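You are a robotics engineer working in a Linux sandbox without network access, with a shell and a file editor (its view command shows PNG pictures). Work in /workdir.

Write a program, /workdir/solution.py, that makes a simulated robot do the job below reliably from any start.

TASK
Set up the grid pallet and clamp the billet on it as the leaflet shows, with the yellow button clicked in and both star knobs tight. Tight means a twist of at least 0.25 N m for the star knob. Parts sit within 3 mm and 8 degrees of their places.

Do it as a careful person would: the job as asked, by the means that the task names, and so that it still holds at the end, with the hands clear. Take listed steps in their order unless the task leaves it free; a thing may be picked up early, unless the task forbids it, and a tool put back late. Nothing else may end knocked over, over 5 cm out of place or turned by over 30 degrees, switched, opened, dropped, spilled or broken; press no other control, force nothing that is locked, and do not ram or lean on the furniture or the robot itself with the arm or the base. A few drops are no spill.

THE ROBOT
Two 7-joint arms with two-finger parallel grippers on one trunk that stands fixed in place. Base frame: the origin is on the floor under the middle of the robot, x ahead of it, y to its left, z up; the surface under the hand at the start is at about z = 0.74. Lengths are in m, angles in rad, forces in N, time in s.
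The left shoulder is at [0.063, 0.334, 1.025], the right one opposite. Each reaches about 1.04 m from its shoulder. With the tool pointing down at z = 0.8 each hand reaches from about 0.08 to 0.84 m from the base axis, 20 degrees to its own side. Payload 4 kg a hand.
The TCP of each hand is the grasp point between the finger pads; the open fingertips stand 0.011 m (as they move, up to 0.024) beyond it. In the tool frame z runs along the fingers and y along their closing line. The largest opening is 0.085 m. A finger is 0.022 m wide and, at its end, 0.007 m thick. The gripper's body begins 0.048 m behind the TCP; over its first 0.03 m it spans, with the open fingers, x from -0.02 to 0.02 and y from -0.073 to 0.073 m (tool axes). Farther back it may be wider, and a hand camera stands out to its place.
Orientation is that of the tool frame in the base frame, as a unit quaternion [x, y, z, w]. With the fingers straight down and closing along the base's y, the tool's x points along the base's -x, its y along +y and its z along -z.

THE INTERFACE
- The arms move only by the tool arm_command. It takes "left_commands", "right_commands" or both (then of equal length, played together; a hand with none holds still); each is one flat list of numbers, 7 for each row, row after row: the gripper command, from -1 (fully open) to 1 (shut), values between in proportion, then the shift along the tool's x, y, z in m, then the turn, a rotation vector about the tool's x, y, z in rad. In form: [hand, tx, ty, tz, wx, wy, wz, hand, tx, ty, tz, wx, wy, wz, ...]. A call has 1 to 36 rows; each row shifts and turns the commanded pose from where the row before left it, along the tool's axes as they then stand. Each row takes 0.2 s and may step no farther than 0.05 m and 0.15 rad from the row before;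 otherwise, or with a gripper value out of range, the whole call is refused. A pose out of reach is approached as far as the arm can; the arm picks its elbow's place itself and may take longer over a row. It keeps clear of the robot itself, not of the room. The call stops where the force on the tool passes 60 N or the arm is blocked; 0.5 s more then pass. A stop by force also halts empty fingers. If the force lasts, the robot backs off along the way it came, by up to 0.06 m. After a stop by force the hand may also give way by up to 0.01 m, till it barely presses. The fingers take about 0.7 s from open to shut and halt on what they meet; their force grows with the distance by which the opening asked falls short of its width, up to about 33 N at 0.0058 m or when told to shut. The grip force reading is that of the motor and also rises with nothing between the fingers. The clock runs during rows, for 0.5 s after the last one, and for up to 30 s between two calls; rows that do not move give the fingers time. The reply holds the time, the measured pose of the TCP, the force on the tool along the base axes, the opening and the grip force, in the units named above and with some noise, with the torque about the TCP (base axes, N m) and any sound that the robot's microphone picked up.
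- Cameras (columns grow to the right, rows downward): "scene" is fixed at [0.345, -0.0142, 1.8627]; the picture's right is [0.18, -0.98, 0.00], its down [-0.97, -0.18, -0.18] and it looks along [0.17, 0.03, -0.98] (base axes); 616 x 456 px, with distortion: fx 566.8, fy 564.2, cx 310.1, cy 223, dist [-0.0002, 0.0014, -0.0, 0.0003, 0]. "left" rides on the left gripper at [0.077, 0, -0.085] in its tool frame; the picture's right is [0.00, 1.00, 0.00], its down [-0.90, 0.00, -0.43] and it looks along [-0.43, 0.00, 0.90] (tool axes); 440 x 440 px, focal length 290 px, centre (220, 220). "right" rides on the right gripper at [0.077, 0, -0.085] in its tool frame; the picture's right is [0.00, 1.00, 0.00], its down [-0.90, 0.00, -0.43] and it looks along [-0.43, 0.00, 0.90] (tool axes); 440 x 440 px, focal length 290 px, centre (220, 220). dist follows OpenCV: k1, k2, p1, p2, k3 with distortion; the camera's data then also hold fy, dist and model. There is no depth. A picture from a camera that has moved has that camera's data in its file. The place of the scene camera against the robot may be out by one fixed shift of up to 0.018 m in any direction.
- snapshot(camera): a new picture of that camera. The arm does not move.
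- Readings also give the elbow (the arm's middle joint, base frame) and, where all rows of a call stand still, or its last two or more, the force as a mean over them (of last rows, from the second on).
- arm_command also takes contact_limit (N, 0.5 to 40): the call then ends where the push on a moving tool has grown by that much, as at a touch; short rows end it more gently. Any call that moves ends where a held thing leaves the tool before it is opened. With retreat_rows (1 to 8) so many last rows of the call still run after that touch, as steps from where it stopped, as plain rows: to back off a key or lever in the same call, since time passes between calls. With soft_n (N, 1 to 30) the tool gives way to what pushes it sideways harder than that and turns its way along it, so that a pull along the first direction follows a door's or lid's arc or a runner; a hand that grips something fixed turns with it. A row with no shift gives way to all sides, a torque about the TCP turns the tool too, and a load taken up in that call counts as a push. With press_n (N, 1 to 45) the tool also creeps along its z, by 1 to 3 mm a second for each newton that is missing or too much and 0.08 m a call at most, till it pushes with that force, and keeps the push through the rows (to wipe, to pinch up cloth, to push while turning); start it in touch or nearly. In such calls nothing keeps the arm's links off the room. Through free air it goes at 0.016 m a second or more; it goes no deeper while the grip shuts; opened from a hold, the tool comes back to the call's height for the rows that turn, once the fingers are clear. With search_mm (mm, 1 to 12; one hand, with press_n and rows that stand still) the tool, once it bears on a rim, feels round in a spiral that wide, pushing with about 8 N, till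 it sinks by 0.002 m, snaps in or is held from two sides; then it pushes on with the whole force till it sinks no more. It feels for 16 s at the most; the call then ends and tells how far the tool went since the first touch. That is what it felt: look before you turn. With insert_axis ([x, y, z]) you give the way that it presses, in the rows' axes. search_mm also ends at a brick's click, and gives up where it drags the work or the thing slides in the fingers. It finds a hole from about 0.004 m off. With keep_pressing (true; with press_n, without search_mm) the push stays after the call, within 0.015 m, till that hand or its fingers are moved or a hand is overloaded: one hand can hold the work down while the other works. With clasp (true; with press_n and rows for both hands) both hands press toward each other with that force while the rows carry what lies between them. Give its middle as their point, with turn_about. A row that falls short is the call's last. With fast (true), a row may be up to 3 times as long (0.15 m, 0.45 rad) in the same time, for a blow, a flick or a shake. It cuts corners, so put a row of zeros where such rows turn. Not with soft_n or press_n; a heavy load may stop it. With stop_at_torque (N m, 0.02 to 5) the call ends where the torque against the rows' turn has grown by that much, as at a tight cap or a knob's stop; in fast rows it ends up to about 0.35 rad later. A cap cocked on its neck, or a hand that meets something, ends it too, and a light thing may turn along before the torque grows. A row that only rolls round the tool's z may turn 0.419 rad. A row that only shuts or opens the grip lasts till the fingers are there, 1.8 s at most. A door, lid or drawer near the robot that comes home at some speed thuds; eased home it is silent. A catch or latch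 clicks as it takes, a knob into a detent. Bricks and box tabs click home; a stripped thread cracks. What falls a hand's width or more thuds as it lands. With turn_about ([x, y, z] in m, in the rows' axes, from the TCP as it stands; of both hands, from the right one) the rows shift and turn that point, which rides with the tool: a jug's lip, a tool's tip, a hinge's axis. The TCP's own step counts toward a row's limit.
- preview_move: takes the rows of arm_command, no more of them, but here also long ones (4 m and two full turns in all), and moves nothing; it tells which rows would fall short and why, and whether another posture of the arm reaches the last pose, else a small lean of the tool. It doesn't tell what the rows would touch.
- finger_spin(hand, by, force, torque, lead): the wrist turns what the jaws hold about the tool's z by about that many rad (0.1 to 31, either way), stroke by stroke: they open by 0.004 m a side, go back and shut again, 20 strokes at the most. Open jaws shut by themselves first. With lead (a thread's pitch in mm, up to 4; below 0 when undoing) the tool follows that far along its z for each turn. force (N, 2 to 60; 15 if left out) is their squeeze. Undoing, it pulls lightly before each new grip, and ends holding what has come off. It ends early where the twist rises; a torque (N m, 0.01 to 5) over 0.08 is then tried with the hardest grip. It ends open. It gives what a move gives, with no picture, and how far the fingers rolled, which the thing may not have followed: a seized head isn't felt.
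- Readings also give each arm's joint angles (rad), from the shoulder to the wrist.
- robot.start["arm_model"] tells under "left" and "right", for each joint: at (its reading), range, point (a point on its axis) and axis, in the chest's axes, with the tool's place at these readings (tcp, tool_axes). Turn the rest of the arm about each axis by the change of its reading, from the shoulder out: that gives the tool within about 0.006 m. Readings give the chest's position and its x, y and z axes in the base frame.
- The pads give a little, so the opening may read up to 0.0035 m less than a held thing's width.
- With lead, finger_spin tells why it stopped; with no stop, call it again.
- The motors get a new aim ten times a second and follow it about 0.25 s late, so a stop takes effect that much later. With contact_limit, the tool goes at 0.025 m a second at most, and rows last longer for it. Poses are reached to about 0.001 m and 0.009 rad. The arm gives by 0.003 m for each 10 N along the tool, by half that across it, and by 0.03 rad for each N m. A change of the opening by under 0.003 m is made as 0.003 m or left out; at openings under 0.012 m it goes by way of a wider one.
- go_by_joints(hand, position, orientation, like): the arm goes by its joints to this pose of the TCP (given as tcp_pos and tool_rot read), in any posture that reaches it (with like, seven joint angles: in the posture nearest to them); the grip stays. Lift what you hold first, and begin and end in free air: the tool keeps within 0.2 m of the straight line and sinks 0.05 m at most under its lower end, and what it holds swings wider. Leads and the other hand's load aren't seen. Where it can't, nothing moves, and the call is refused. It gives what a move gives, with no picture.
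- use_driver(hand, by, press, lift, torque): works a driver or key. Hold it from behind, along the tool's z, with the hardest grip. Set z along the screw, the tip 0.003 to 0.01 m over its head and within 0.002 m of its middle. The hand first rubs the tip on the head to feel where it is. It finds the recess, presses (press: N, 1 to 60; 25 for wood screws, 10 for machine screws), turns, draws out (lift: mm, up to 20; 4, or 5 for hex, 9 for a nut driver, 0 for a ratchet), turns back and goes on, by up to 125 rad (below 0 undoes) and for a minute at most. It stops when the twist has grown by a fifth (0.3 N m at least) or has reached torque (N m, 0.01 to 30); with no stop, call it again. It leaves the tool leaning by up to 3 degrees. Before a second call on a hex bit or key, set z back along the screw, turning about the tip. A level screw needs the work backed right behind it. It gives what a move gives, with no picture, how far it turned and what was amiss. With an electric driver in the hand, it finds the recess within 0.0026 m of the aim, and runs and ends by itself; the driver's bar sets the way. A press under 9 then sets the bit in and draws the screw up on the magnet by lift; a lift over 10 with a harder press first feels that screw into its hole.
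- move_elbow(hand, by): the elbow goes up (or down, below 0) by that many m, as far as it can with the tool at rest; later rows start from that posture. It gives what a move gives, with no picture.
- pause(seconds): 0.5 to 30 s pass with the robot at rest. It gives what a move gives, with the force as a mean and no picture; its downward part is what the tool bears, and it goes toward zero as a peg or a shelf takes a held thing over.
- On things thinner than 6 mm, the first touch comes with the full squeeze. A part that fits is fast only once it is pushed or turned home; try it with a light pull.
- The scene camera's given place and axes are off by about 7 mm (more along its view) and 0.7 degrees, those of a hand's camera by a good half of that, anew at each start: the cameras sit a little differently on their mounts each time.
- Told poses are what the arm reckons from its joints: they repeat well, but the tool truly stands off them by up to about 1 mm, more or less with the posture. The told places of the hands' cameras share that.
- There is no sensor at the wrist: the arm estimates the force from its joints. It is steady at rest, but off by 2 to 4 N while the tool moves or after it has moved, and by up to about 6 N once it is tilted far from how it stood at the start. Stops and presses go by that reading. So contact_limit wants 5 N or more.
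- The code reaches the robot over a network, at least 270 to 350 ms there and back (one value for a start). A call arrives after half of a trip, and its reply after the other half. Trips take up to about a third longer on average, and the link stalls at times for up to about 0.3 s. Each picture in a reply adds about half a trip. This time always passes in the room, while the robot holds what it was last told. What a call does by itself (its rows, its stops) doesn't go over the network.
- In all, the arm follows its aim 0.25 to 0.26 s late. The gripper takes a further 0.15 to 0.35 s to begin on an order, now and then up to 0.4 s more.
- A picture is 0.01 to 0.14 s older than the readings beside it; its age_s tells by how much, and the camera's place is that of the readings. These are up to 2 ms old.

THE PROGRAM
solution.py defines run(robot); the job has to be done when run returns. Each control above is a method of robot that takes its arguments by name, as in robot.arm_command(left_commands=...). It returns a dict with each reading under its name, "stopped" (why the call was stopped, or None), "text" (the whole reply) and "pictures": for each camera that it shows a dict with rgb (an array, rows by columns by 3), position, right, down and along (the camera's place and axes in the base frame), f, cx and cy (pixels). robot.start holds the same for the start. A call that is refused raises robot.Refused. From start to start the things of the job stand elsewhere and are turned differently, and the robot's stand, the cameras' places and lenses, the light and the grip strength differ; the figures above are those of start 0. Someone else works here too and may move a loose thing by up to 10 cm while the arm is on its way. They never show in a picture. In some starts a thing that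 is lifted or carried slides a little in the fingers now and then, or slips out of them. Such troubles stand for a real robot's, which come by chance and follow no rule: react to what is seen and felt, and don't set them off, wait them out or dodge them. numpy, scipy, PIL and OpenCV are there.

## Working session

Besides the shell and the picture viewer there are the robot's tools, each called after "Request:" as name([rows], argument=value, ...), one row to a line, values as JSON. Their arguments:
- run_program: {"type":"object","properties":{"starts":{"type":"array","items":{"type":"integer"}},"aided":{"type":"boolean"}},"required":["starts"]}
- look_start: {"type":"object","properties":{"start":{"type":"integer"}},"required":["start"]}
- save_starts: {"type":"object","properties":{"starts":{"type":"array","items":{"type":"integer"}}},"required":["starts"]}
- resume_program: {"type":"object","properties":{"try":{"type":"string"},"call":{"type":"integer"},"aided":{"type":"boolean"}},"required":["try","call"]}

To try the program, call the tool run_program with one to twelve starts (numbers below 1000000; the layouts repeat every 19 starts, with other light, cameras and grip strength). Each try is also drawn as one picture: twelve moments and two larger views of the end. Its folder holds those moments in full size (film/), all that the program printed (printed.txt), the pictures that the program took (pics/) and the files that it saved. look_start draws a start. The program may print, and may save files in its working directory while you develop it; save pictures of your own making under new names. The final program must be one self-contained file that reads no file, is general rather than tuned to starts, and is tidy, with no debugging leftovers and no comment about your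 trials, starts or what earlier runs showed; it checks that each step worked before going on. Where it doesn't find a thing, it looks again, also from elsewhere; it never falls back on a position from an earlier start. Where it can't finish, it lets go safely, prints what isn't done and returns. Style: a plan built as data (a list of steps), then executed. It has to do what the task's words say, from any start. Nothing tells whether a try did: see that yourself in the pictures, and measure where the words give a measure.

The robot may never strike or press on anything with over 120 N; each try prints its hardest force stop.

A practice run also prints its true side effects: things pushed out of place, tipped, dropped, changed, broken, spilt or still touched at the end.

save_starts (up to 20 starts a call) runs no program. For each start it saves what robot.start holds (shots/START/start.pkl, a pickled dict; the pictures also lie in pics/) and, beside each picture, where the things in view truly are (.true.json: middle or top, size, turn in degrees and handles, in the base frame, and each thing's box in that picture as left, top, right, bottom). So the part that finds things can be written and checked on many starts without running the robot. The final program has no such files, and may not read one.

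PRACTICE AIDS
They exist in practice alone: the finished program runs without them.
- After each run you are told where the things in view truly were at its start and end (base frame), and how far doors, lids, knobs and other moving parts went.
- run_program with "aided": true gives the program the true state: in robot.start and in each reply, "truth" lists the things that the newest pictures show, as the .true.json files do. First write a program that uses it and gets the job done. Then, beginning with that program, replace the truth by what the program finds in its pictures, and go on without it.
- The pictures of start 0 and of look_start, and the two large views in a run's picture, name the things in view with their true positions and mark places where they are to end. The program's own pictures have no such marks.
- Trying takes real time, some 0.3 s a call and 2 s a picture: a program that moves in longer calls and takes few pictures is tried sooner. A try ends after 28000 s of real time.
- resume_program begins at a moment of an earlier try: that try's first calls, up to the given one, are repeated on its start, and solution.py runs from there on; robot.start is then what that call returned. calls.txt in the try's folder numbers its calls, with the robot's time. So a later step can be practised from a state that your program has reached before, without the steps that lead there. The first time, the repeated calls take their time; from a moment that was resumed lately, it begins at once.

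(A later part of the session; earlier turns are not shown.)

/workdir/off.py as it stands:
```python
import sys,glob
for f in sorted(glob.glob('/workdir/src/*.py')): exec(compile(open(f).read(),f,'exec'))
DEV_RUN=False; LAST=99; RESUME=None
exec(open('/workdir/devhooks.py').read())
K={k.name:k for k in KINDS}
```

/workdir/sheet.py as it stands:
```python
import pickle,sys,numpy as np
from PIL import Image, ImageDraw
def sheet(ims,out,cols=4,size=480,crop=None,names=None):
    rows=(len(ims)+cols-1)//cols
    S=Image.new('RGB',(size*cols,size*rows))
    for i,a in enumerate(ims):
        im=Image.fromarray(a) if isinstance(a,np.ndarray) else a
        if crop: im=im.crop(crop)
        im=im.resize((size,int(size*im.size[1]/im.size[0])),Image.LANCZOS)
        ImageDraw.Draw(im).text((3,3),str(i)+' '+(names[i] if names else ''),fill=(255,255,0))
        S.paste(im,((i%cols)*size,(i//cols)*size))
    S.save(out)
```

```bash
cd /workdir; grep -n -v '^   c' runs/015_start2/log.txt | awk 'length>200{$0=substr($0,1,200)}1' | sed -n '/STEP 7/,$p' | head -90
```

```text
296:STEP 7 call 192 real 566
297:HOP c192 heel post A3 right last cost 3.1 from [0.339 0.038 0.763] [84. -0. -0.] to [0.574 0.015 0.765] [88.  0.  0.] w18
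303: fit#49 sight heel post s0.86 d [ 1.4 -0.3  0.7] r [-0.   0.  -7.9]
311: fit#50 held heel post s0.75 d [ 0.6 -0.   0.3] r [ 0.  -0.3  0. ]
312: fit#51 pallet pallet s0.91 d [ 0.6  0.5 -0.3] r [-0.1  0.  -0. ]
314: fit#52 held heel post s0.72 d [-0. -0.  0.] r [ 0. -0.  0.]
315: fit#53 pallet pallet s0.91 d [ 0.  -0.1  0.1] r [-0. -0. -0.]
321:seated at [-0.588  0.508  0.503]
322:seated at [-0.588  0.508  0.503]
323:seated at [-0.588  0.508  0.503]
326: fit#54 pallet pallet s0.91 d [-0.   0.4  0.4] r [-0.  0.  0.]
327: fit#55 placed heel post s0.84 d [ 0.5 -0.3 -0. ] r [ 0.   0.  -2.3]
328:STEP 8 call 214 real 623
329:HOP c214 heel post G3 left last cost 3.2 from [0.483 0.298 0.763] [79. 10.  0.] to [ 0.568 -0.165  0.765] [-92.  10.  -0.] w18
338: fit#56 sight heel post s0.87 d [ 1.1 -1.4 -0.3] r [0.3 0.  4. ]
344:MISHAP the heel post slipped out of the fingers
353:search heel post [0.484 0.297 0.81 ] lacking 0 [57, 58, 59]
354:   heel post [0.469 0.301 0.751] tilt 90 yaw 167 s0.69
355:HOP c234 heel post G3 right last cost 6.3 from [0.469 0.301 0.751] [-16.  40.  -0.] to [ 0.568 -0.165  0.765] [-92. -50.  -0.] w18
363: fit#57 sight heel post s0.82 d [ 1.  -2.1 -3.1] r [-0.  0.  0.]
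373: fit#58 held heel post s0.72 d [ 1.1 -0.1  0.4] r [ 0.  -0.7 -0. ]
374: fit#59 pallet pallet s0.91 d [-1.5  0.5 -0.7] r [-0.1 -0.1 -0. ]
376: fit#60 held heel post s0.79 d [-0.  -0.   0.2] r [ 0.  -0.5 -0. ]
377: fit#61 pallet pallet s0.90 d [0.1 0.3 0.4] r [ 0. -0. -0.]
382:seated at [-0.066 -0.535  0.826]
383:seated at [-0.066 -0.535  0.826]
384:seated at [-0.066 -0.535  0.826]
387: fit#62 pallet pallet s0.90 d [-0.4 -0.1 -0.2] r [0. 0. 0.]
388: fit#63 placed heel post s0.75 d [-0.4  0.4 -0. ] r [-0.  -0.   1.9]
389:STEP 9 call 258 real 740
390:HOP c258 button G5 right last cost 9.8 from [ 0.589 -0.48   0.75 ] [-71. -40.  -0.] to [ 0.626 -0.166  0.764] [108.  50.   0.] w20
397: fit#64 sight button s0.75 d [-0.4 -0.7  0.2] r [0.  0.  0.8]
405: fit#65 held first button s0.55 d [-0.5 -0.2 -0. ] r [-0.   0.4 -0. ]
406: fit#66 held button s0.55 d [-2.1 -0.2  1.9] r [-0.  -1.5 -0. ]
407: fit#67 pallet pallet s0.91 d [ 1.4 -0.4  0. ] r [0.1 0.1 0.2]
409: fit#68 held first button s0.54 d [0.1 0.  0.1] r [0.  0.2 0. ]
410: fit#69 held button s0.54 d [0.  0.  0.2] r [0.  0.5 0. ]
411: fit#70 pallet pallet s0.92 d [-0.3  0.1 -0.5] r [ 0.1 -0.2 -0.1]
415:seated at [0.626 0.044 9.951]
417:seated at [1.326 0.044 9.451]
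419:seated at [-2.974  1.644  0.351]
427:click touch [ 0.518 -0.245  1.188]
430: fit#71 pallet pallet s0.88 d [-1.4 -1.1  0.9] r [-0.1 -0.4 -0.3]
431: fit#72 placed button s0.65 d [-2.  -1.6  0. ] r [ 0.  -0.  -0.1]
440: fit#73 pallet pallet s0.45 d [-3.6 -1.4 -0.3] r [ 0.1 -0.9  0.4]
441:MISHAP the pallet isn't where it was
475:HOP c326 button G5 right last cost 3.5 from [ 0.626 -0.164  0.766] [-2.  1.  0.] to [ 0.634 -0.162  0.764] [-42.  -0.  -0.] w20
481: fit#74 sight button s0.85 d [ 0.6 -3.5 -0.4] r [-0.6  0.9 72.8]
489: fit#75 held button s0.66 d [0.2 0.1 0. ] r [-0.   0.7  0. ]
490: fit#76 pallet pallet s0.26 d [-2.4  0.9 -1.5] r [-0.  -0.   0.1]
491:MISHAP the pallet isn't where it was
495: fit#77 held button s0.65 d [-0.   0.1 -0.1] r [-0.   0.6  0. ]
532:HOP c375 button G5 right last cost 3.5 from [ 0.627 -0.164  0.777] [-2.  1.  0.] to [ 0.644 -0.159  0.764] [-22.  -0.  -0.] w20
538: fit#78 sight button s0.20 d [ 1.4 -4.8 -2.9] r [-71.  -66.2 -69.1]
539:MISHAP the button isn't where it was
550:END real 1148
```

View /workdir/runs/015_start2/film.png

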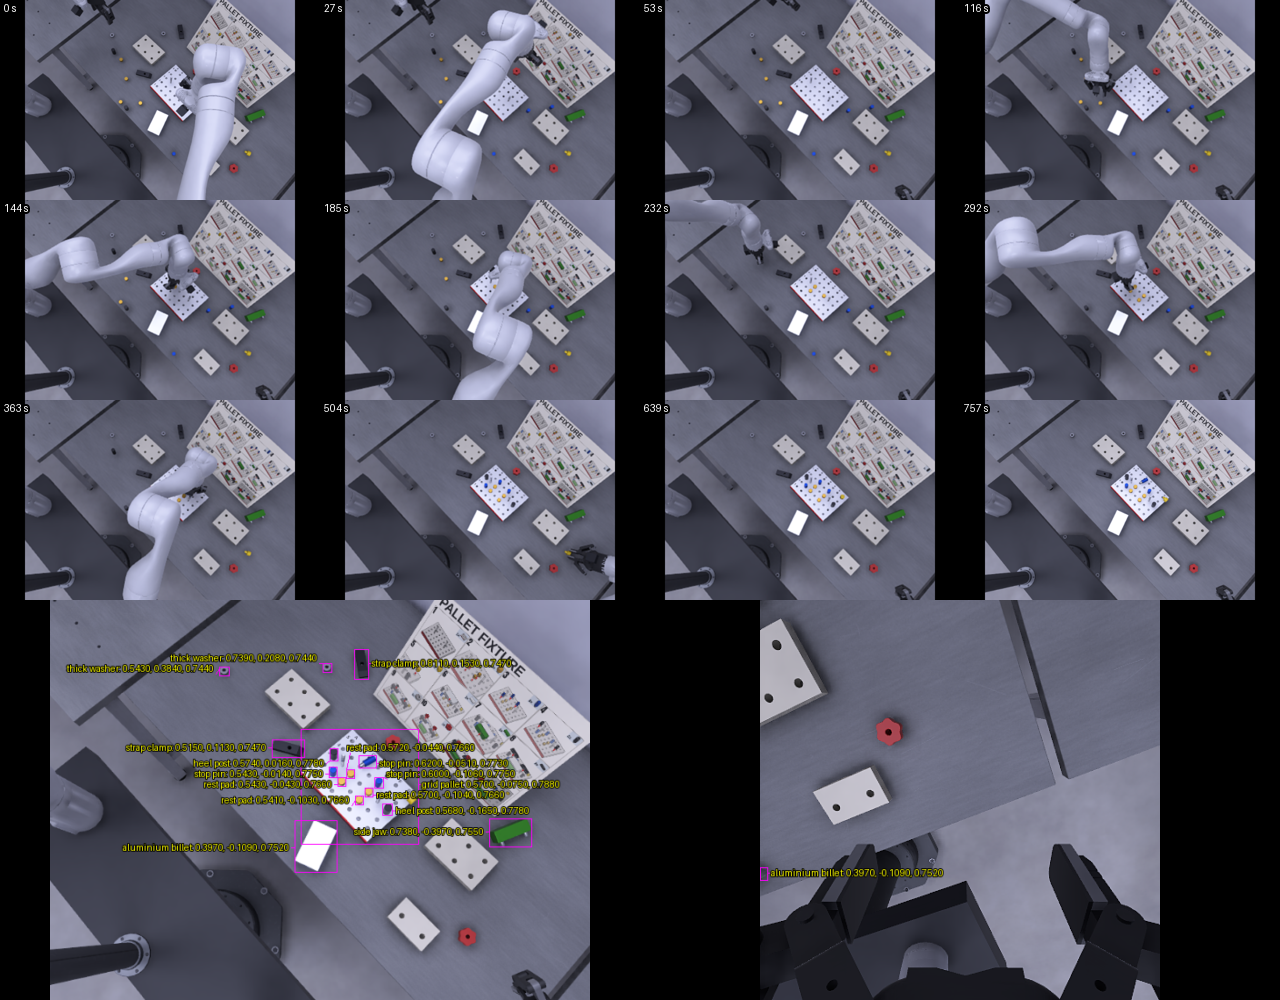

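```bash
cd /workdir; awk 'length>230{$0=substr($0,1,230)}1' runs/015_start2/log.txt | sed -n '225,295p'; sed -n '405,442p' runs/015_start2/log.txt | cut -c1-330
```

```text
seated at [ 0.167  0.09  -0.217]
   c145 t291 l n1  err [-0.7  0.3  0. ] [ 2 -1  4] F [-0. -1. -0.] w24.4 q [-0.7  0.9  0.2  1.3 -0.2  1.  -0.1] 
   c146 t292 l n2  err [-0.5  0.1  0.3] [ 0 -2  4] F [ 1.  0. -0.] w24.4 q [-0.7  0.8  0.2  1.3 -0.2  1.1 -0.1] 
 fit#33 pallet pallet s0.92 d [-0.1  0.2 -0.1] r [ 0.1  0.  -0. ]
 fit#34 placed stop pin s0.81 d [-0.2  0.4  0.2] r [-0.  -0.   0.8]
STEP 5 call 147 real 445
HOP c147 stop pin C4 right last cost 3.1 from [ 0.6  -0.23  0.76] [20.  0.  0.] to [ 0.6   -0.044  0.764] [-22.  -0.   0.] w16
   c travel 33 1.650 0.000
   c148 t298 l n16  err [-0.4  0.1  1.1] [-1  4  3] F [ 1. -1.  0.] w24.4 q [ 0.1  0.3  0.7  1.6 -0.2  1.2  0.4] 
   c travel 23 1.153 0.000
   c149 t302 r n11  err [ 0.4 -0.8  1.1] [3 2 0] F [0. 0. 2.] w23.6 q [ 0.1  0.6  0.1  1.8 -0.   0.5 -0.2] 
   c travel 5 0.251 0.001
   c151 t305 r n2  err [-1.1 -0.2  0.6] [ 0 -2 -1] F [-2.  1.  2.] w23.6 q [ 0.2  0.8  0.   1.4 -0.   0.9 -0.1] 
 fit#35 sight stop pin s0.84 d [ 0.1 -0.7  0. ] r [ 0.1 -0.1 -0.2]
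   c153 t308 r n4 {'contact_limit': 7} err [0.1 1.4 0.4] [ 1 -4 -1] F [-1.  1.  1.] w23.6 q [ 0.2  0.8  0.   1.4 -0.   0.9 -0.1] 
   c154 t309 r n1  err [ 0.1 -0.2  0.2] [-1 -2 -1] F [-1.  2.  1.] w23.6 q [ 0.2  0.8  0.   1.4 -0.   0.9 -0.1] 
   c155 t311 r n6 {'contact_limit': 7} err [ 0.5 -0.4 -0.9] [-1 -2 -1] F [-0.  1.  1.] w23.6 q [ 0.2  0.9  0.   1.5 -0.   0.8 -0.1] 
   c156 t313 r n1  err [ 0.3 -0.2 -0.2] [-1 -2 -1] F [-0.  1.  1.] w16.0 q [ 0.2  0.9  0.   1.5 -0.   0.8 -0.1] 
   c157 t314 r n3  err [0.3 0.3 0.2] [ 1 -4 -1] F [ 0.  0. -0.] w16.0 q [ 0.2  0.8  0.   1.5 -0.   0.9 -0.1] 
   c158 t316 r n3  err [-0.1  0.   0.3] [-1 -2 -1] F [1. 1. 1.] w16.0 q [ 0.2  0.8  0.   1.4 -0.   0.9 -0.1] 
   c travel 13 0.672 0.010
   c159 t318 r n6  err [ 0.2 -0.5  0.1] [ 0 -3 -1] F [-1.  0.  1.] w16.0 q [ 0.6  0.9 -0.2  1.1  0.1  1.1  0.8] 
 fit#36 held stop pin s0.60 d [-0.  -0.1  0. ] r [-0.  -0.3 -0. ]
 fit#37 pallet pallet s0.95 d [ 1.  -2.1  0.3] r [ 0.  -0.2  0.1]
   c161 t320 r n4 {'contact_limit': 7} err [0.2 0.2 0.3] [ 4 -5  2] F [0. 1. 1.] w16.0 q [ 0.6  0.9 -0.2  1.2  0.1  1.   0.8] 
 fit#38 held stop pin s0.77 d [ 0.  0. -0.] r [0.  0.1 0. ]
 fit#39 pallet pallet s0.95 d [-0.1  0.  -0.1] r [-0. -0. -0.]
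   c163 t322 r n1 {'contact_limit': 8} err [-0.4 -0.5 -0.4] [ 4 -5  2] F [0. 2. 3.] w16.0 q [ 0.6  0.9 -0.2  1.2  0.1  1.   0.8] 
   c164 t323 r n1  err [-0.4 -0.3  0.3] [ 3 -6  2] F [0. 2. 2.] w16.0 q [ 0.6  0.9 -0.2  1.2  0.1  1.   0.8] 
   c165 t326 r n8 {'contact_limit': 6} err [0.2 0.9 1.6] [ 4 -5  2] F [-0.  4.  4.] w16.0 q [ 0.6  1.  -0.2  1.2  0.2  1.   0.8] 
seated at [0.231 0.914 0.582]
seated at [0.231 0.914 0.582]
seated at [0.231 0.914 0.582]
   c166 t327 r n1  err [ 0.1  0.2 -0.5] [ 4 -5  2] F [-0.  1.  2.] w25.6 q [ 0.6  1.  -0.2  1.2  0.2  1.   0.8] 
   c167 t329 r n3  err [-0.2 -0.4 -0.2] [ 4 -5  2] F [-1.  0.  2.] w25.6 q [ 0.6  0.9 -0.2  1.2  0.1  1.1  0.8] 
 fit#40 pallet pallet s0.95 d [ 0.3 -0.3  0. ] r [-0. -0.  0.]
 fit#41 placed stop pin s0.83 d [ 0.3 -0.4  0. ] r [-0.   0.   1.3]
STEP 6 call 168 real 508
HOP c168 stop pin E4 right last cost 3.2 from [ 0.689 -0.293  0.76 ] [31.  0.  0.] to [ 0.599 -0.106  0.764] [28.  0.  0.] w16
   c travel 17 0.959 0.000
   c169 t333 r n8  err [-0.1 -0.3 -0.8] [-5 -3 -1] F [-1.  0.  3.] w25.6 q [-0.4  0.8  0.5  1.7 -0.1  0.4 -0.5] 
   c elbow [-0.133  0.696  0.052  1.686  0.541  0.443 -1.086]
   c travel 9 0.460 0.000
   c172 t338 r n4  err [ 0.5 -0.2  0.5] [2 1 1] F [-2.  2.  3.] w25.6 q [ 0.2  1.  -0.3  1.   0.3  1.2 -0.6] 
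 fit#42 sight stop pin s0.85 d [ 0.4 -1.  -0.3] r [-0.1 -0.3 -0.3]
   c174 t341 r n4 {'contact_limit': 7} err [ 0.2  0.  -1.1] [-1 -1  1] F [0. 2. 3.] w25.6 q [ 0.2  1.  -0.3  1.1  0.3  1.1 -0.6] 
   c175 t343 r n6 {'contact_limit': 7} err [ 0.6  0.1 -0.2] [-1 -1  1] F [-1.  1.  3.] w25.6 q [ 0.2  1.  -0.3  1.1  0.3  1.1 -0.6] 
   c176 t344 r n1  err [0.3 0.  0.7] [-3 -2  1] F [-1.  1.  3.] w16.0 q [ 0.2  1.  -0.3  1.1  0.3  1.1 -0.6] 
   c177 t346 r n3  err [-0.1  0.2  0.4] [-3 -2  1] F [1. 1. 2.] w16.0 q [ 0.2  1.  -0.3  1.1  0.3  1.1 -0.6] 
   c178 t348 r n3  err [-0.7 -0.2  0.3] [-3 -2  1] F [-1.  1.  3.] w16.0 q [ 0.2  1.  -0.3  1.   0.3  1.2 -0.6] 
   c travel 13 0.650 0.000
   c179 t350 r n6  err [0.2 0.1 0.2] [ 6 -3  2] F [ 0. -0.  0.] w16.0 q [ 0.6  0.9 -0.3  1.3  0.3  1.  -0.3] 
 fit#43 held stop pin s0.73 d [-0.2 -0.1 -0.1] r [-0.  0.  0.]
 fit#44 pallet pallet s0.94 d [0.5 0.3 0.2] r [0.1 0.1 0. ]
   c181 t353 r n5 {'contact_limit': 7} err [ 0.3 -0.1 -0.5] [ 5 -5  2] F [-0.  0.  2.] w16.0 q [ 0.6  0.9 -0.3  1.3  0.3  1.  -0.3] 
 fit#45 held stop pin s0.76 d [ 0.  0. -0.] r [ 0.  -0.1  0. ]
 fit#46 pallet pallet s0.94 d [ 0.  -0.3 -0. ] r [-0.  0. -0.]
   c183 t354 r n1 {'contact_limit': 8} err [0.5 0.2 0.1] [ 4 -3  2] F [-0.  2.  2.] w16.0 q [ 0.6  0.9 -0.3  1.3  0.3  1.  -0.3] 
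   c184 t355 r n1  err [-0.3 -0.5  0.5] [ 4 -3  2] F [-0.  1.  2.] w16.0 q [ 0.6  0.9 -0.3  1.3  0.3  1.  -0.3] 
   c185 t356 r n1  err [-0.4 -0.7 -1.1] [ 4 -3  2] F [-0.  1.  2.] w16.0 q [ 0.6  0.9 -0.3  1.3  0.3  1.  -0.3] 
   c186 t357 r n1  err [-0.3  1.   0.4] [ 3 -5  2] F [-0.  1.  1.] w16.0 q [ 0.6  0.9 -0.3  1.3  0.3  1.  -0.3] 
   c187 t358 r n1  err [ 0.7 -0.1  0.2] [ 4 -3  2] F [0. 1. 1.] w16.0 q [ 0.6  0.9 -0.3  1.3  0.3  1.  -0.3] 
   c188 t360 r n1  err [0.7 0.  0.1] [ 4 -3  2] F [0. 1. 1.] w16.0 q [ 0.6  0.9 -0.3  1.3  0.3  1.  -0.3] 
   c189 t362 r n8 {'contact_limit': 6} err [-0.7  0.8  0.9] [ 5 -5  2] F [-0.  2.  4.] w16.0 q [ 0.6  0.9 -0.3  1.3  0.3  1.  -0.3] 
seated at [-0.675  0.763 -0.079]
seated at [-0.675  0.763 -0.079]
seated at [-0.675  0.763 -0.079]
   c190 t364 r n1  err [ 0.  -1.1 -1. ] [ 2 -1  0] F [0. 1. 1.] w25.6 q [ 0.5  0.9 -0.3  1.3  0.3  1.  -0.3] 
   c191 t366 r n3  err [-0.7 -1.  -1.1] [ 2 -1  0] F [ 0. -1.  1.] w25.6 q [ 0.6  0.9 -0.3  1.3  0.3  1.1 -0.3] 
 fit#47 pallet pallet s0.94 d [-0.1 -0.1  0. ] r [-0.  0. -0.]
 fit#48 placed stop pin s0.83 d [ 0.2 -0.4 -0. ] r [ 0.   0.  -2.2]
 fit#65 held first button s0.55 d [-0.5 -0.2 -0. ] r [-0.   0.4 -0. ]
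 fit#66 held button s0.55 d [-2.1 -0.2  1.9] r [-0.  -1.5 -0. ]
 fit#67 pallet pallet s0.91 d [ 1.4 -0.4  0. ] r [0.1 0.1 0.2]
   c272 t516 r n4 {'contact_limit': 7} err [ 0.2 -0.   0.1] [ 1 -3  7] F [1. 0. 3.] w20.0 q [-0.5  1.6  1.4  0.9 -0.5  1.4 -1.6] 
 fit#68 held first button s0.54 d [0.1 0.  0.1] r [0.  0.2 0. ]
 fit#69 held button s0.54 d [0.  0.  0.2] r [0.  0.5 0. ]
 fit#70 pallet pallet s0.92 d [-0.3  0.1 -0.5] r [ 0.1 -0.2 -0.1]
   c274 t518 r n1 {'contact_limit': 8} err [-0.4 -0.4  0. ] [ 1 -5  6] F [2. 0. 3.] w20.0 q [-0.5  1.6  1.4  0.9 -0.5  1.4 -1.6] 
   c275 t519 r n1  err [ 0.2  0.2 -0.3] [ 1 -5  6] F [2. 0. 2.] w20.0 q [-0.5  1.6  1.4  0.9 -0.5  1.4 -1.6] 
   c276 t521 r n5 {'contact_limit': 6} err [0.6 0.1 6. ] [ 1 -5  6] F [1. 2. 4.] w20.0 q [-0.5  1.6  1.4  0.9 -0.6  1.4 -1.6] row 5 (right hand): touch
seated at [0.626 0.044 9.951]
   c277 t523 r n8 {'press_n': 12} err [ 1.2  0.  -0.5] [10 -8  6] F [-0.  2. 12.] w20.0 q [-0.5  1.6  1.4  0.9 -0.6  1.4 -1.6] 
seated at [1.326 0.044 9.451]
   c278 t537 r n3 {'press_n': 8, 'search_mm': 3} err [-4.3  1.6 -9.1] [-13  -7  -9] F [3. 1. 3.] w20.0 q [-0.5  1.6  1.4  1.  -0.5  1.3 -1.6] the right tool went since the first touch: [-0.0043, 0.0017, -0.0092] | row 3 (right hand): it sank and bears again, or is held from two sides
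seated at [-2.974  1.644  0.351]
   c279 t538 r n1  err [ 0.2 -0.3 -0.5] [-1 -1 -1] F [3. 1. 4.] w28.4 q [-0.5  1.6  1.4  1.  -0.5  1.3 -1.6] 
   c280 t540 r n2  err [-0.3  0.2 -0.2] [-1 -1 -1] F [0. 1. 3.] w28.4 q [-0.5  1.5  1.4  1.  -0.5  1.4 -1.6] 
   c281 t542 r n1  err [0.1 0.2 0. ] [-1 -1 -1] F [1. 1. 3.] w0.0 q [-0.5  1.5  1.4  1.  -0.5  1.4 -1.6] 
   c elbow [-0.513  1.51   1.346  0.981 -0.499  1.36  -1.62 ]
   c travel 31 1.608 0.003
   c283 t551 r n15  err [ 0.9 -0.1 -1.6] [-8  0  6] F [-0. -1.  1.] w0.0 q [ 0.1  0.9  0.3  1.2 -0.3  1.   0.5] 
   c284 t553 r n4 {'contact_limit': 6} err [ 0.5 -0.2  4.2] [-8  0  6] F [-1.  1.  2.] w0.0 q [ 0.1  0.9  0.3  1.2 -0.3  1.   0.5] row 4 (right hand): touch
click touch [ 0.518 -0.245  1.188]
   c285 t555 r n8 {'press_n': 35} err [ 0.6  0.2 -1.3] [-8 -6  6] F [-12.  -3.  35.] w0.0 q [ 0.1  0.9  0.3  1.3 -0.3  1.   0.5] heard: snap
   c286 t556 r n2  err [  0.9  -0.1 -15.9] [ 6 -2 -4] F [-2.  0. 11.] w0.0 q [ 0.1  0.9  0.3  1.3 -0.3  1.   0.5] 
 fit#71 pallet pallet s0.88 d [-1.4 -1.1  0.9] r [-0.1 -0.4 -0.3]
 fit#72 placed button s0.65 d [-2.  -1.6  0. ] r [ 0.  -0.  -0.1]
   c travel 27 1.430 0.038
   c288 t562 r n15  err [-1.4  1.1 -6.3] [-3 12  2] F [-0. -0.  1.] w85.2 q [-0.2  1.   0.8  1.2 -0.6  1.1 -1.1] 
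   c elbow [ 0.003  0.874  0.304  1.262 -0.038  1.023 -1.466]
   c290 t565 r n1  err [-0.1 -0.8  0.3] [-3 -2  3] F [1. 0. 1.] w85.2 q [-0.   0.9  0.3  1.3 -0.   1.  -1.5] 
   c travel 21 1.111 0.024
   c292 t569 r n12  err [ 0.   0.1 -0. ] [ 5 -6 -1] F [0. 0. 1.] w85.2 q [ 0.4  0.7 -0.2  1.6  0.2  0.7 -0.2] 
   c travel 21 1.050 0.000
   c294 t573 r n10  err [-0.   0.2 -0.1] [  2 -11  -1] F [-1.  2.  2.] w85.2 q [ 0.8  0.9 -0.7  1.3  0.4  1.   1.2] 
 fit#73 pallet pallet s0.45 d [-3.6 -1.4 -0.3] r [ 0.1 -0.9  0.4]
MISHAP the pallet isn't where it was
   c296 t575 r n1 {'contact_limit': 20} err [ 0.2 -0.1  0.3] [  2 -11   4] F [-1.  2.  2.] w85.2 q [ 0.8  0.9 -0.7  1.3  0.4  1.   1.2] 
```

```bash
cd /workdir; cat fv.py; ls runs/015_start2/pics | tail -5; ls runs/015_start2/film
```

```text
"""fv.py run fit fit ... -> v/a.png"""
from off import *
import json
from PIL import Image, ImageDraw
from sheet import sheet
class Run:
    def __init__(s,name):
        s.dir=glob.glob('/workdir/runs/*%s*'%name if '_' not in name else '/workdir/runs/'+name)[0]
        s.V,s.F=pickle.load(open(s.dir+'/fits.pkl','rb')); s.cache={}
        s.files=[f for f in sorted(glob.glob(s.dir+'/pics/*.png'),key=lambda f:int(os.path.basename(f).split('_')[0])) if not os.path.basename(f).startswith('000')][-len(s.V):]
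    def view(s,i):
        if i not in s.cache:
            f=s.files[i]; j=json.load(open(f[:-3]+'json')); m=s.V[i]
            j['rgb']=np.array(Image.open(f).convert('RGB'))
            v=View(j,m.get('lens',CAMERA[:3,3]),m['mount'],m['opening']); v.rgb=j['rgb']; v.index=i; s.cache[i]=v
        return s.cache[i]
    def views(s,f): return [s.view(i) for i in f['views']]
def overlay(v,shape,poses,others=(),size=300,label='',half=None):
    pose=poses[-1]
    c=v.pixels(apply(inv(v.camera),apply(pose,shape.centre))); half=half or int(shape.radius*1.4*v.focal/np.linalg.norm(v.camera[:3,3]-pose[:3,3]))+8
    if half>200: half=220; c=np.array([220,220])
    o=np.round(c-half).astype(int); k=size/(2*half)
    im=Image.fromarray((255*(v.rgb/255.)**0.8).astype(np.uint8)).crop((*o,*(o+2*half))).resize((size,size),Image.BICUBIC); d=ImageDraw.Draw(im)
    for pose,col in zip(poses[::-1],[(255,0,255),(0,255,255)]):
        C=Contour(v,shape,pose,others)
        for p,n in zip((C.pixels-o+.5)*k-.5,C.normals):
            t=np.array([n[1],-n[0]])*(2 if col[0] else 0.4); d.line([*(p-t),*(p+t)],fill=col)
    d.text((3,15),label,fill=(255,255,255)); return im
def recal(R):
    """finger-based mounts for an old run"""
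    st=pickle.load(open('shots/%s/start.pkl'%R.dir.split('start')[-1],'rb'))
    for h in HANDS:
        m=np.zeros(6); idx=[i for i,v in enumerate(R.V) if v['hand']==h]
        off=apply(inv(frame(Rotation.from_quat(st[h+'_tool_rot']).as_matrix(),st[h+'_tcp_pos'])),np.array(st['pictures'][h]['position']))
        for i in idx:
            R.V[i]['mount']=m; R.cache.pop(i,None)
            R.V[i]['lens']=off
        fit_mount([R.view(i) for i in idx[:6]])
if __name__=='__main__':
    ims=[]; SZ=int(os.environ.get('SZ',300))
    for a in sys.argv[1:]:
        if '_' in a: R=Run(a); continue
        f=R.F[int(a)]
        ims+=[overlay(v,K[f['kind']].shape,[f['prior'],f['pose']],size=SZ,label='#%s %s'%(a,f['label'])) for v in R.views(f)]
    sheet(ims,'v/a.png',min(len(ims),1500//SZ),SZ)
429_right.png
432_right.json
432_right.png
434_right.json
434_right.png
00_0s.png
01_27s.png
02_53s.png
03_116s.png
04_144s.png
05_185s.png
06_232s.png
07_292s.png
08_363s.png
09_504s.png
10_639s.png
11_757s.png
```

```bash
cd /workdir; export OMP_NUM_THREADS=1 OPENBLAS_NUM_THREADS=1; SZ=370 python3 fv.py 015_start2 47 51 54 59 62 67 71 73 76; sed -n '353,396p' runs/015_start2/log.txt | cut -c1-200
```

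```text
search heel post [0.484 0.297 0.81 ] lacking 0 [57, 58, 59]
   heel post [0.469 0.301 0.751] tilt 90 yaw 167 s0.69
HOP c234 heel post G3 right last cost 6.3 from [0.469 0.301 0.751] [-16.  40.  -0.] to [ 0.568 -0.165  0.765] [-92. -50.  -0.] w18
   c travel 29 1.450 0.000
   c235 t444 l n14  err [-0.6  0.  -0.5] [-1 -4 -1] F [ 0. -2.  1.] w85.2 q [ 0.4  0.2  0.2  1.6 -0.1  1.2  0.2] 
   c elbow [ 0.093  0.284 -0.899  1.653  0.279  1.223 -0.461]
   c travel 47 2.374 0.000
   c237 t451 r n23  err [-1.  -0.5 -0.2] [-4  1  1] F [-0.  1.  1.] w26.8 q [ 1.2  1.1 -0.4  0.7  0.2  1.2  0.8] 
   c travel 11 1.120 0.000
   c239 t454 r n5  err [-0.4  0.2 -0.3] [ 4 -2  2] F [-2.  1.  5.] w26.8 q [ 1.4  1.4 -0.7  0.4  0.   1.4  1.5] 
 fit#57 sight heel post s0.82 d [ 1.  -2.1 -3.1] r [-0.  0.  0.]
   c241 t458 r n7 {'contact_limit': 7} err [0.4 0.9 1.6] [6 0 3] F [-1.  1.  4.] w26.8 q [ 1.4  1.4 -0.7  0.5  0.   1.3  1.6] 
   c242 t459 r n1  err [-0.5  0.   0.2] [6 0 3] F [-1.  1.  5.] w26.8 q [ 1.4  1.4 -0.7  0.5  0.   1.3  1.6] 
   c243 t461 r n4 {'contact_limit': 7} err [ 0.2 -0.4 -0. ] [ 6 -2  3] F [-1.  3.  5.] w26.8 q [ 1.4  1.4 -0.7  0.5  0.   1.3  1.6] 
   c244 t462 r n1  err [ 0.1 -0.1  0.5] [6 0 2] F [-1.  2.  5.] w17.6 q [ 1.4  1.4 -0.7  0.5  0.   1.3  1.6] 
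   c245 t464 r n3  err [ 0.3 -0.6 -0.1] [5 0 2] F [-0.  1.  4.] w17.6 q [ 1.4  1.4 -0.7  0.5  0.   1.3  1.6] 
   c246 t466 r n3  err [ 0.1 -0.1  0.4] [ 1 -3  3] F [-0.  1.  3.] w17.6 q [ 1.4  1.4 -0.7  0.5 -0.   1.3  1.5] 
   c elbow [ 1.325  1.344 -0.19   0.449 -0.531  1.375  1.677]
   c travel 31 1.714 0.070
   c248 t473 r n18  err [ 1.2  0.4 -1. ] [-1 -7  6] F [2. 0. 2.] w17.6 q [-0.5  1.   0.5  1.6  0.6  0.8  1. ] 
 fit#58 held heel post s0.72 d [ 1.1 -0.1  0.4] r [ 0.  -0.7 -0. ]
 fit#59 pallet pallet s0.91 d [-1.5  0.5 -0.7] r [-0.1 -0.1 -0. ]
   c250 t475 r n4 {'contact_limit': 7} err [0.5 0.7 0.2] [ 1 -4  6] F [ 1. -0.  2.] w17.6 q [-0.5  1.   0.5  1.6  0.6  0.8  0.9] 
 fit#60 held heel post s0.79 d [-0.  -0.   0.2] r [ 0.  -0.5 -0. ]
 fit#61 pallet pallet s0.90 d [0.1 0.3 0.4] r [ 0. -0. -0.]
   c252 t477 r n1 {'contact_limit': 8} err [-0.1 -0.7 -0.6] [ 8 -4  6] F [ 0. -1.  1.] w17.6 q [-0.5  1.   0.5  1.6  0.6  0.8  0.9] 
   c253 t478 r n1  err [0.6 0.7 0.9] [ 8 -5  8] F [ 0. -1.  2.] w17.6 q [-0.5  1.   0.5  1.6  0.6  0.8  0.9] 
   c254 t479 r n1  err [-0.2 -0.4 -0.7] [10 -3  8] F [ 0. -1.  2.] w17.6 q [-0.5  1.   0.5  1.6  0.6  0.8  0.9] 
   c255 t481 r n8 {'contact_limit': 6} err [-0.1 -0.5  1.8] [ 1 -5  5] F [-1. -4.  4.] w17.6 q [-0.5  1.   0.5  1.7  0.6  0.8  0.9] 
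seated at [-0.066 -0.535  0.826]
seated at [-0.066 -0.535  0.826]
seated at [-0.066 -0.535  0.826]
   c256 t483 r n1  err [-0.1 -0.3  0.8] [ 2 -4  6] F [-0. -0.  2.] w26.8 q [-0.5  1.   0.5  1.7  0.6  0.8  0.9] 
   c257 t485 r n3  err [-0.3  0.9 -0.6] [ 1 -5  5] F [-1.  1.  3.] w26.8 q [-0.5  0.9  0.5  1.7  0.6  0.8  1. ] 
 fit#62 pallet pallet s0.90 d [-0.4 -0.1 -0.2] r [0. 0. 0.]
 fit#63 placed heel post s0.75 d [-0.4  0.4 -0. ] r [-0.  -0.   1.9]
STEP 9 call 258 real 740
HOP c258 button G5 right last cost 9.8 from [ 0.589 -0.48   0.75 ] [-71. -40.  -0.] to [ 0.626 -0.166  0.764] [108.  50.   0.] w20
   c elbow [-0.316  0.878  0.232  1.66   0.871  0.948  0.808]
   c travel 21 1.050 0.000
   c260 t493 r n10  err [ 0.1 -0.1 -0.5] [ 6 -9 -1] F [0. 0. 2.] w26.8 q [ 0.4  0.8 -0.5  1.8 -0.1  0.5  1.3] 
   c elbow [ 0.106  0.707 -0.136  1.742 -0.592  0.632  1.721]
   c travel 19 1.088 0.000
   c263 t498 r n9  err [ 0.4  0.4 -0.4] [ 5 -2  4] F [0. 1. 0.] w26.8 q [-0.7  1.3  0.4  0.6  0.1  1.7  0.8] 
```

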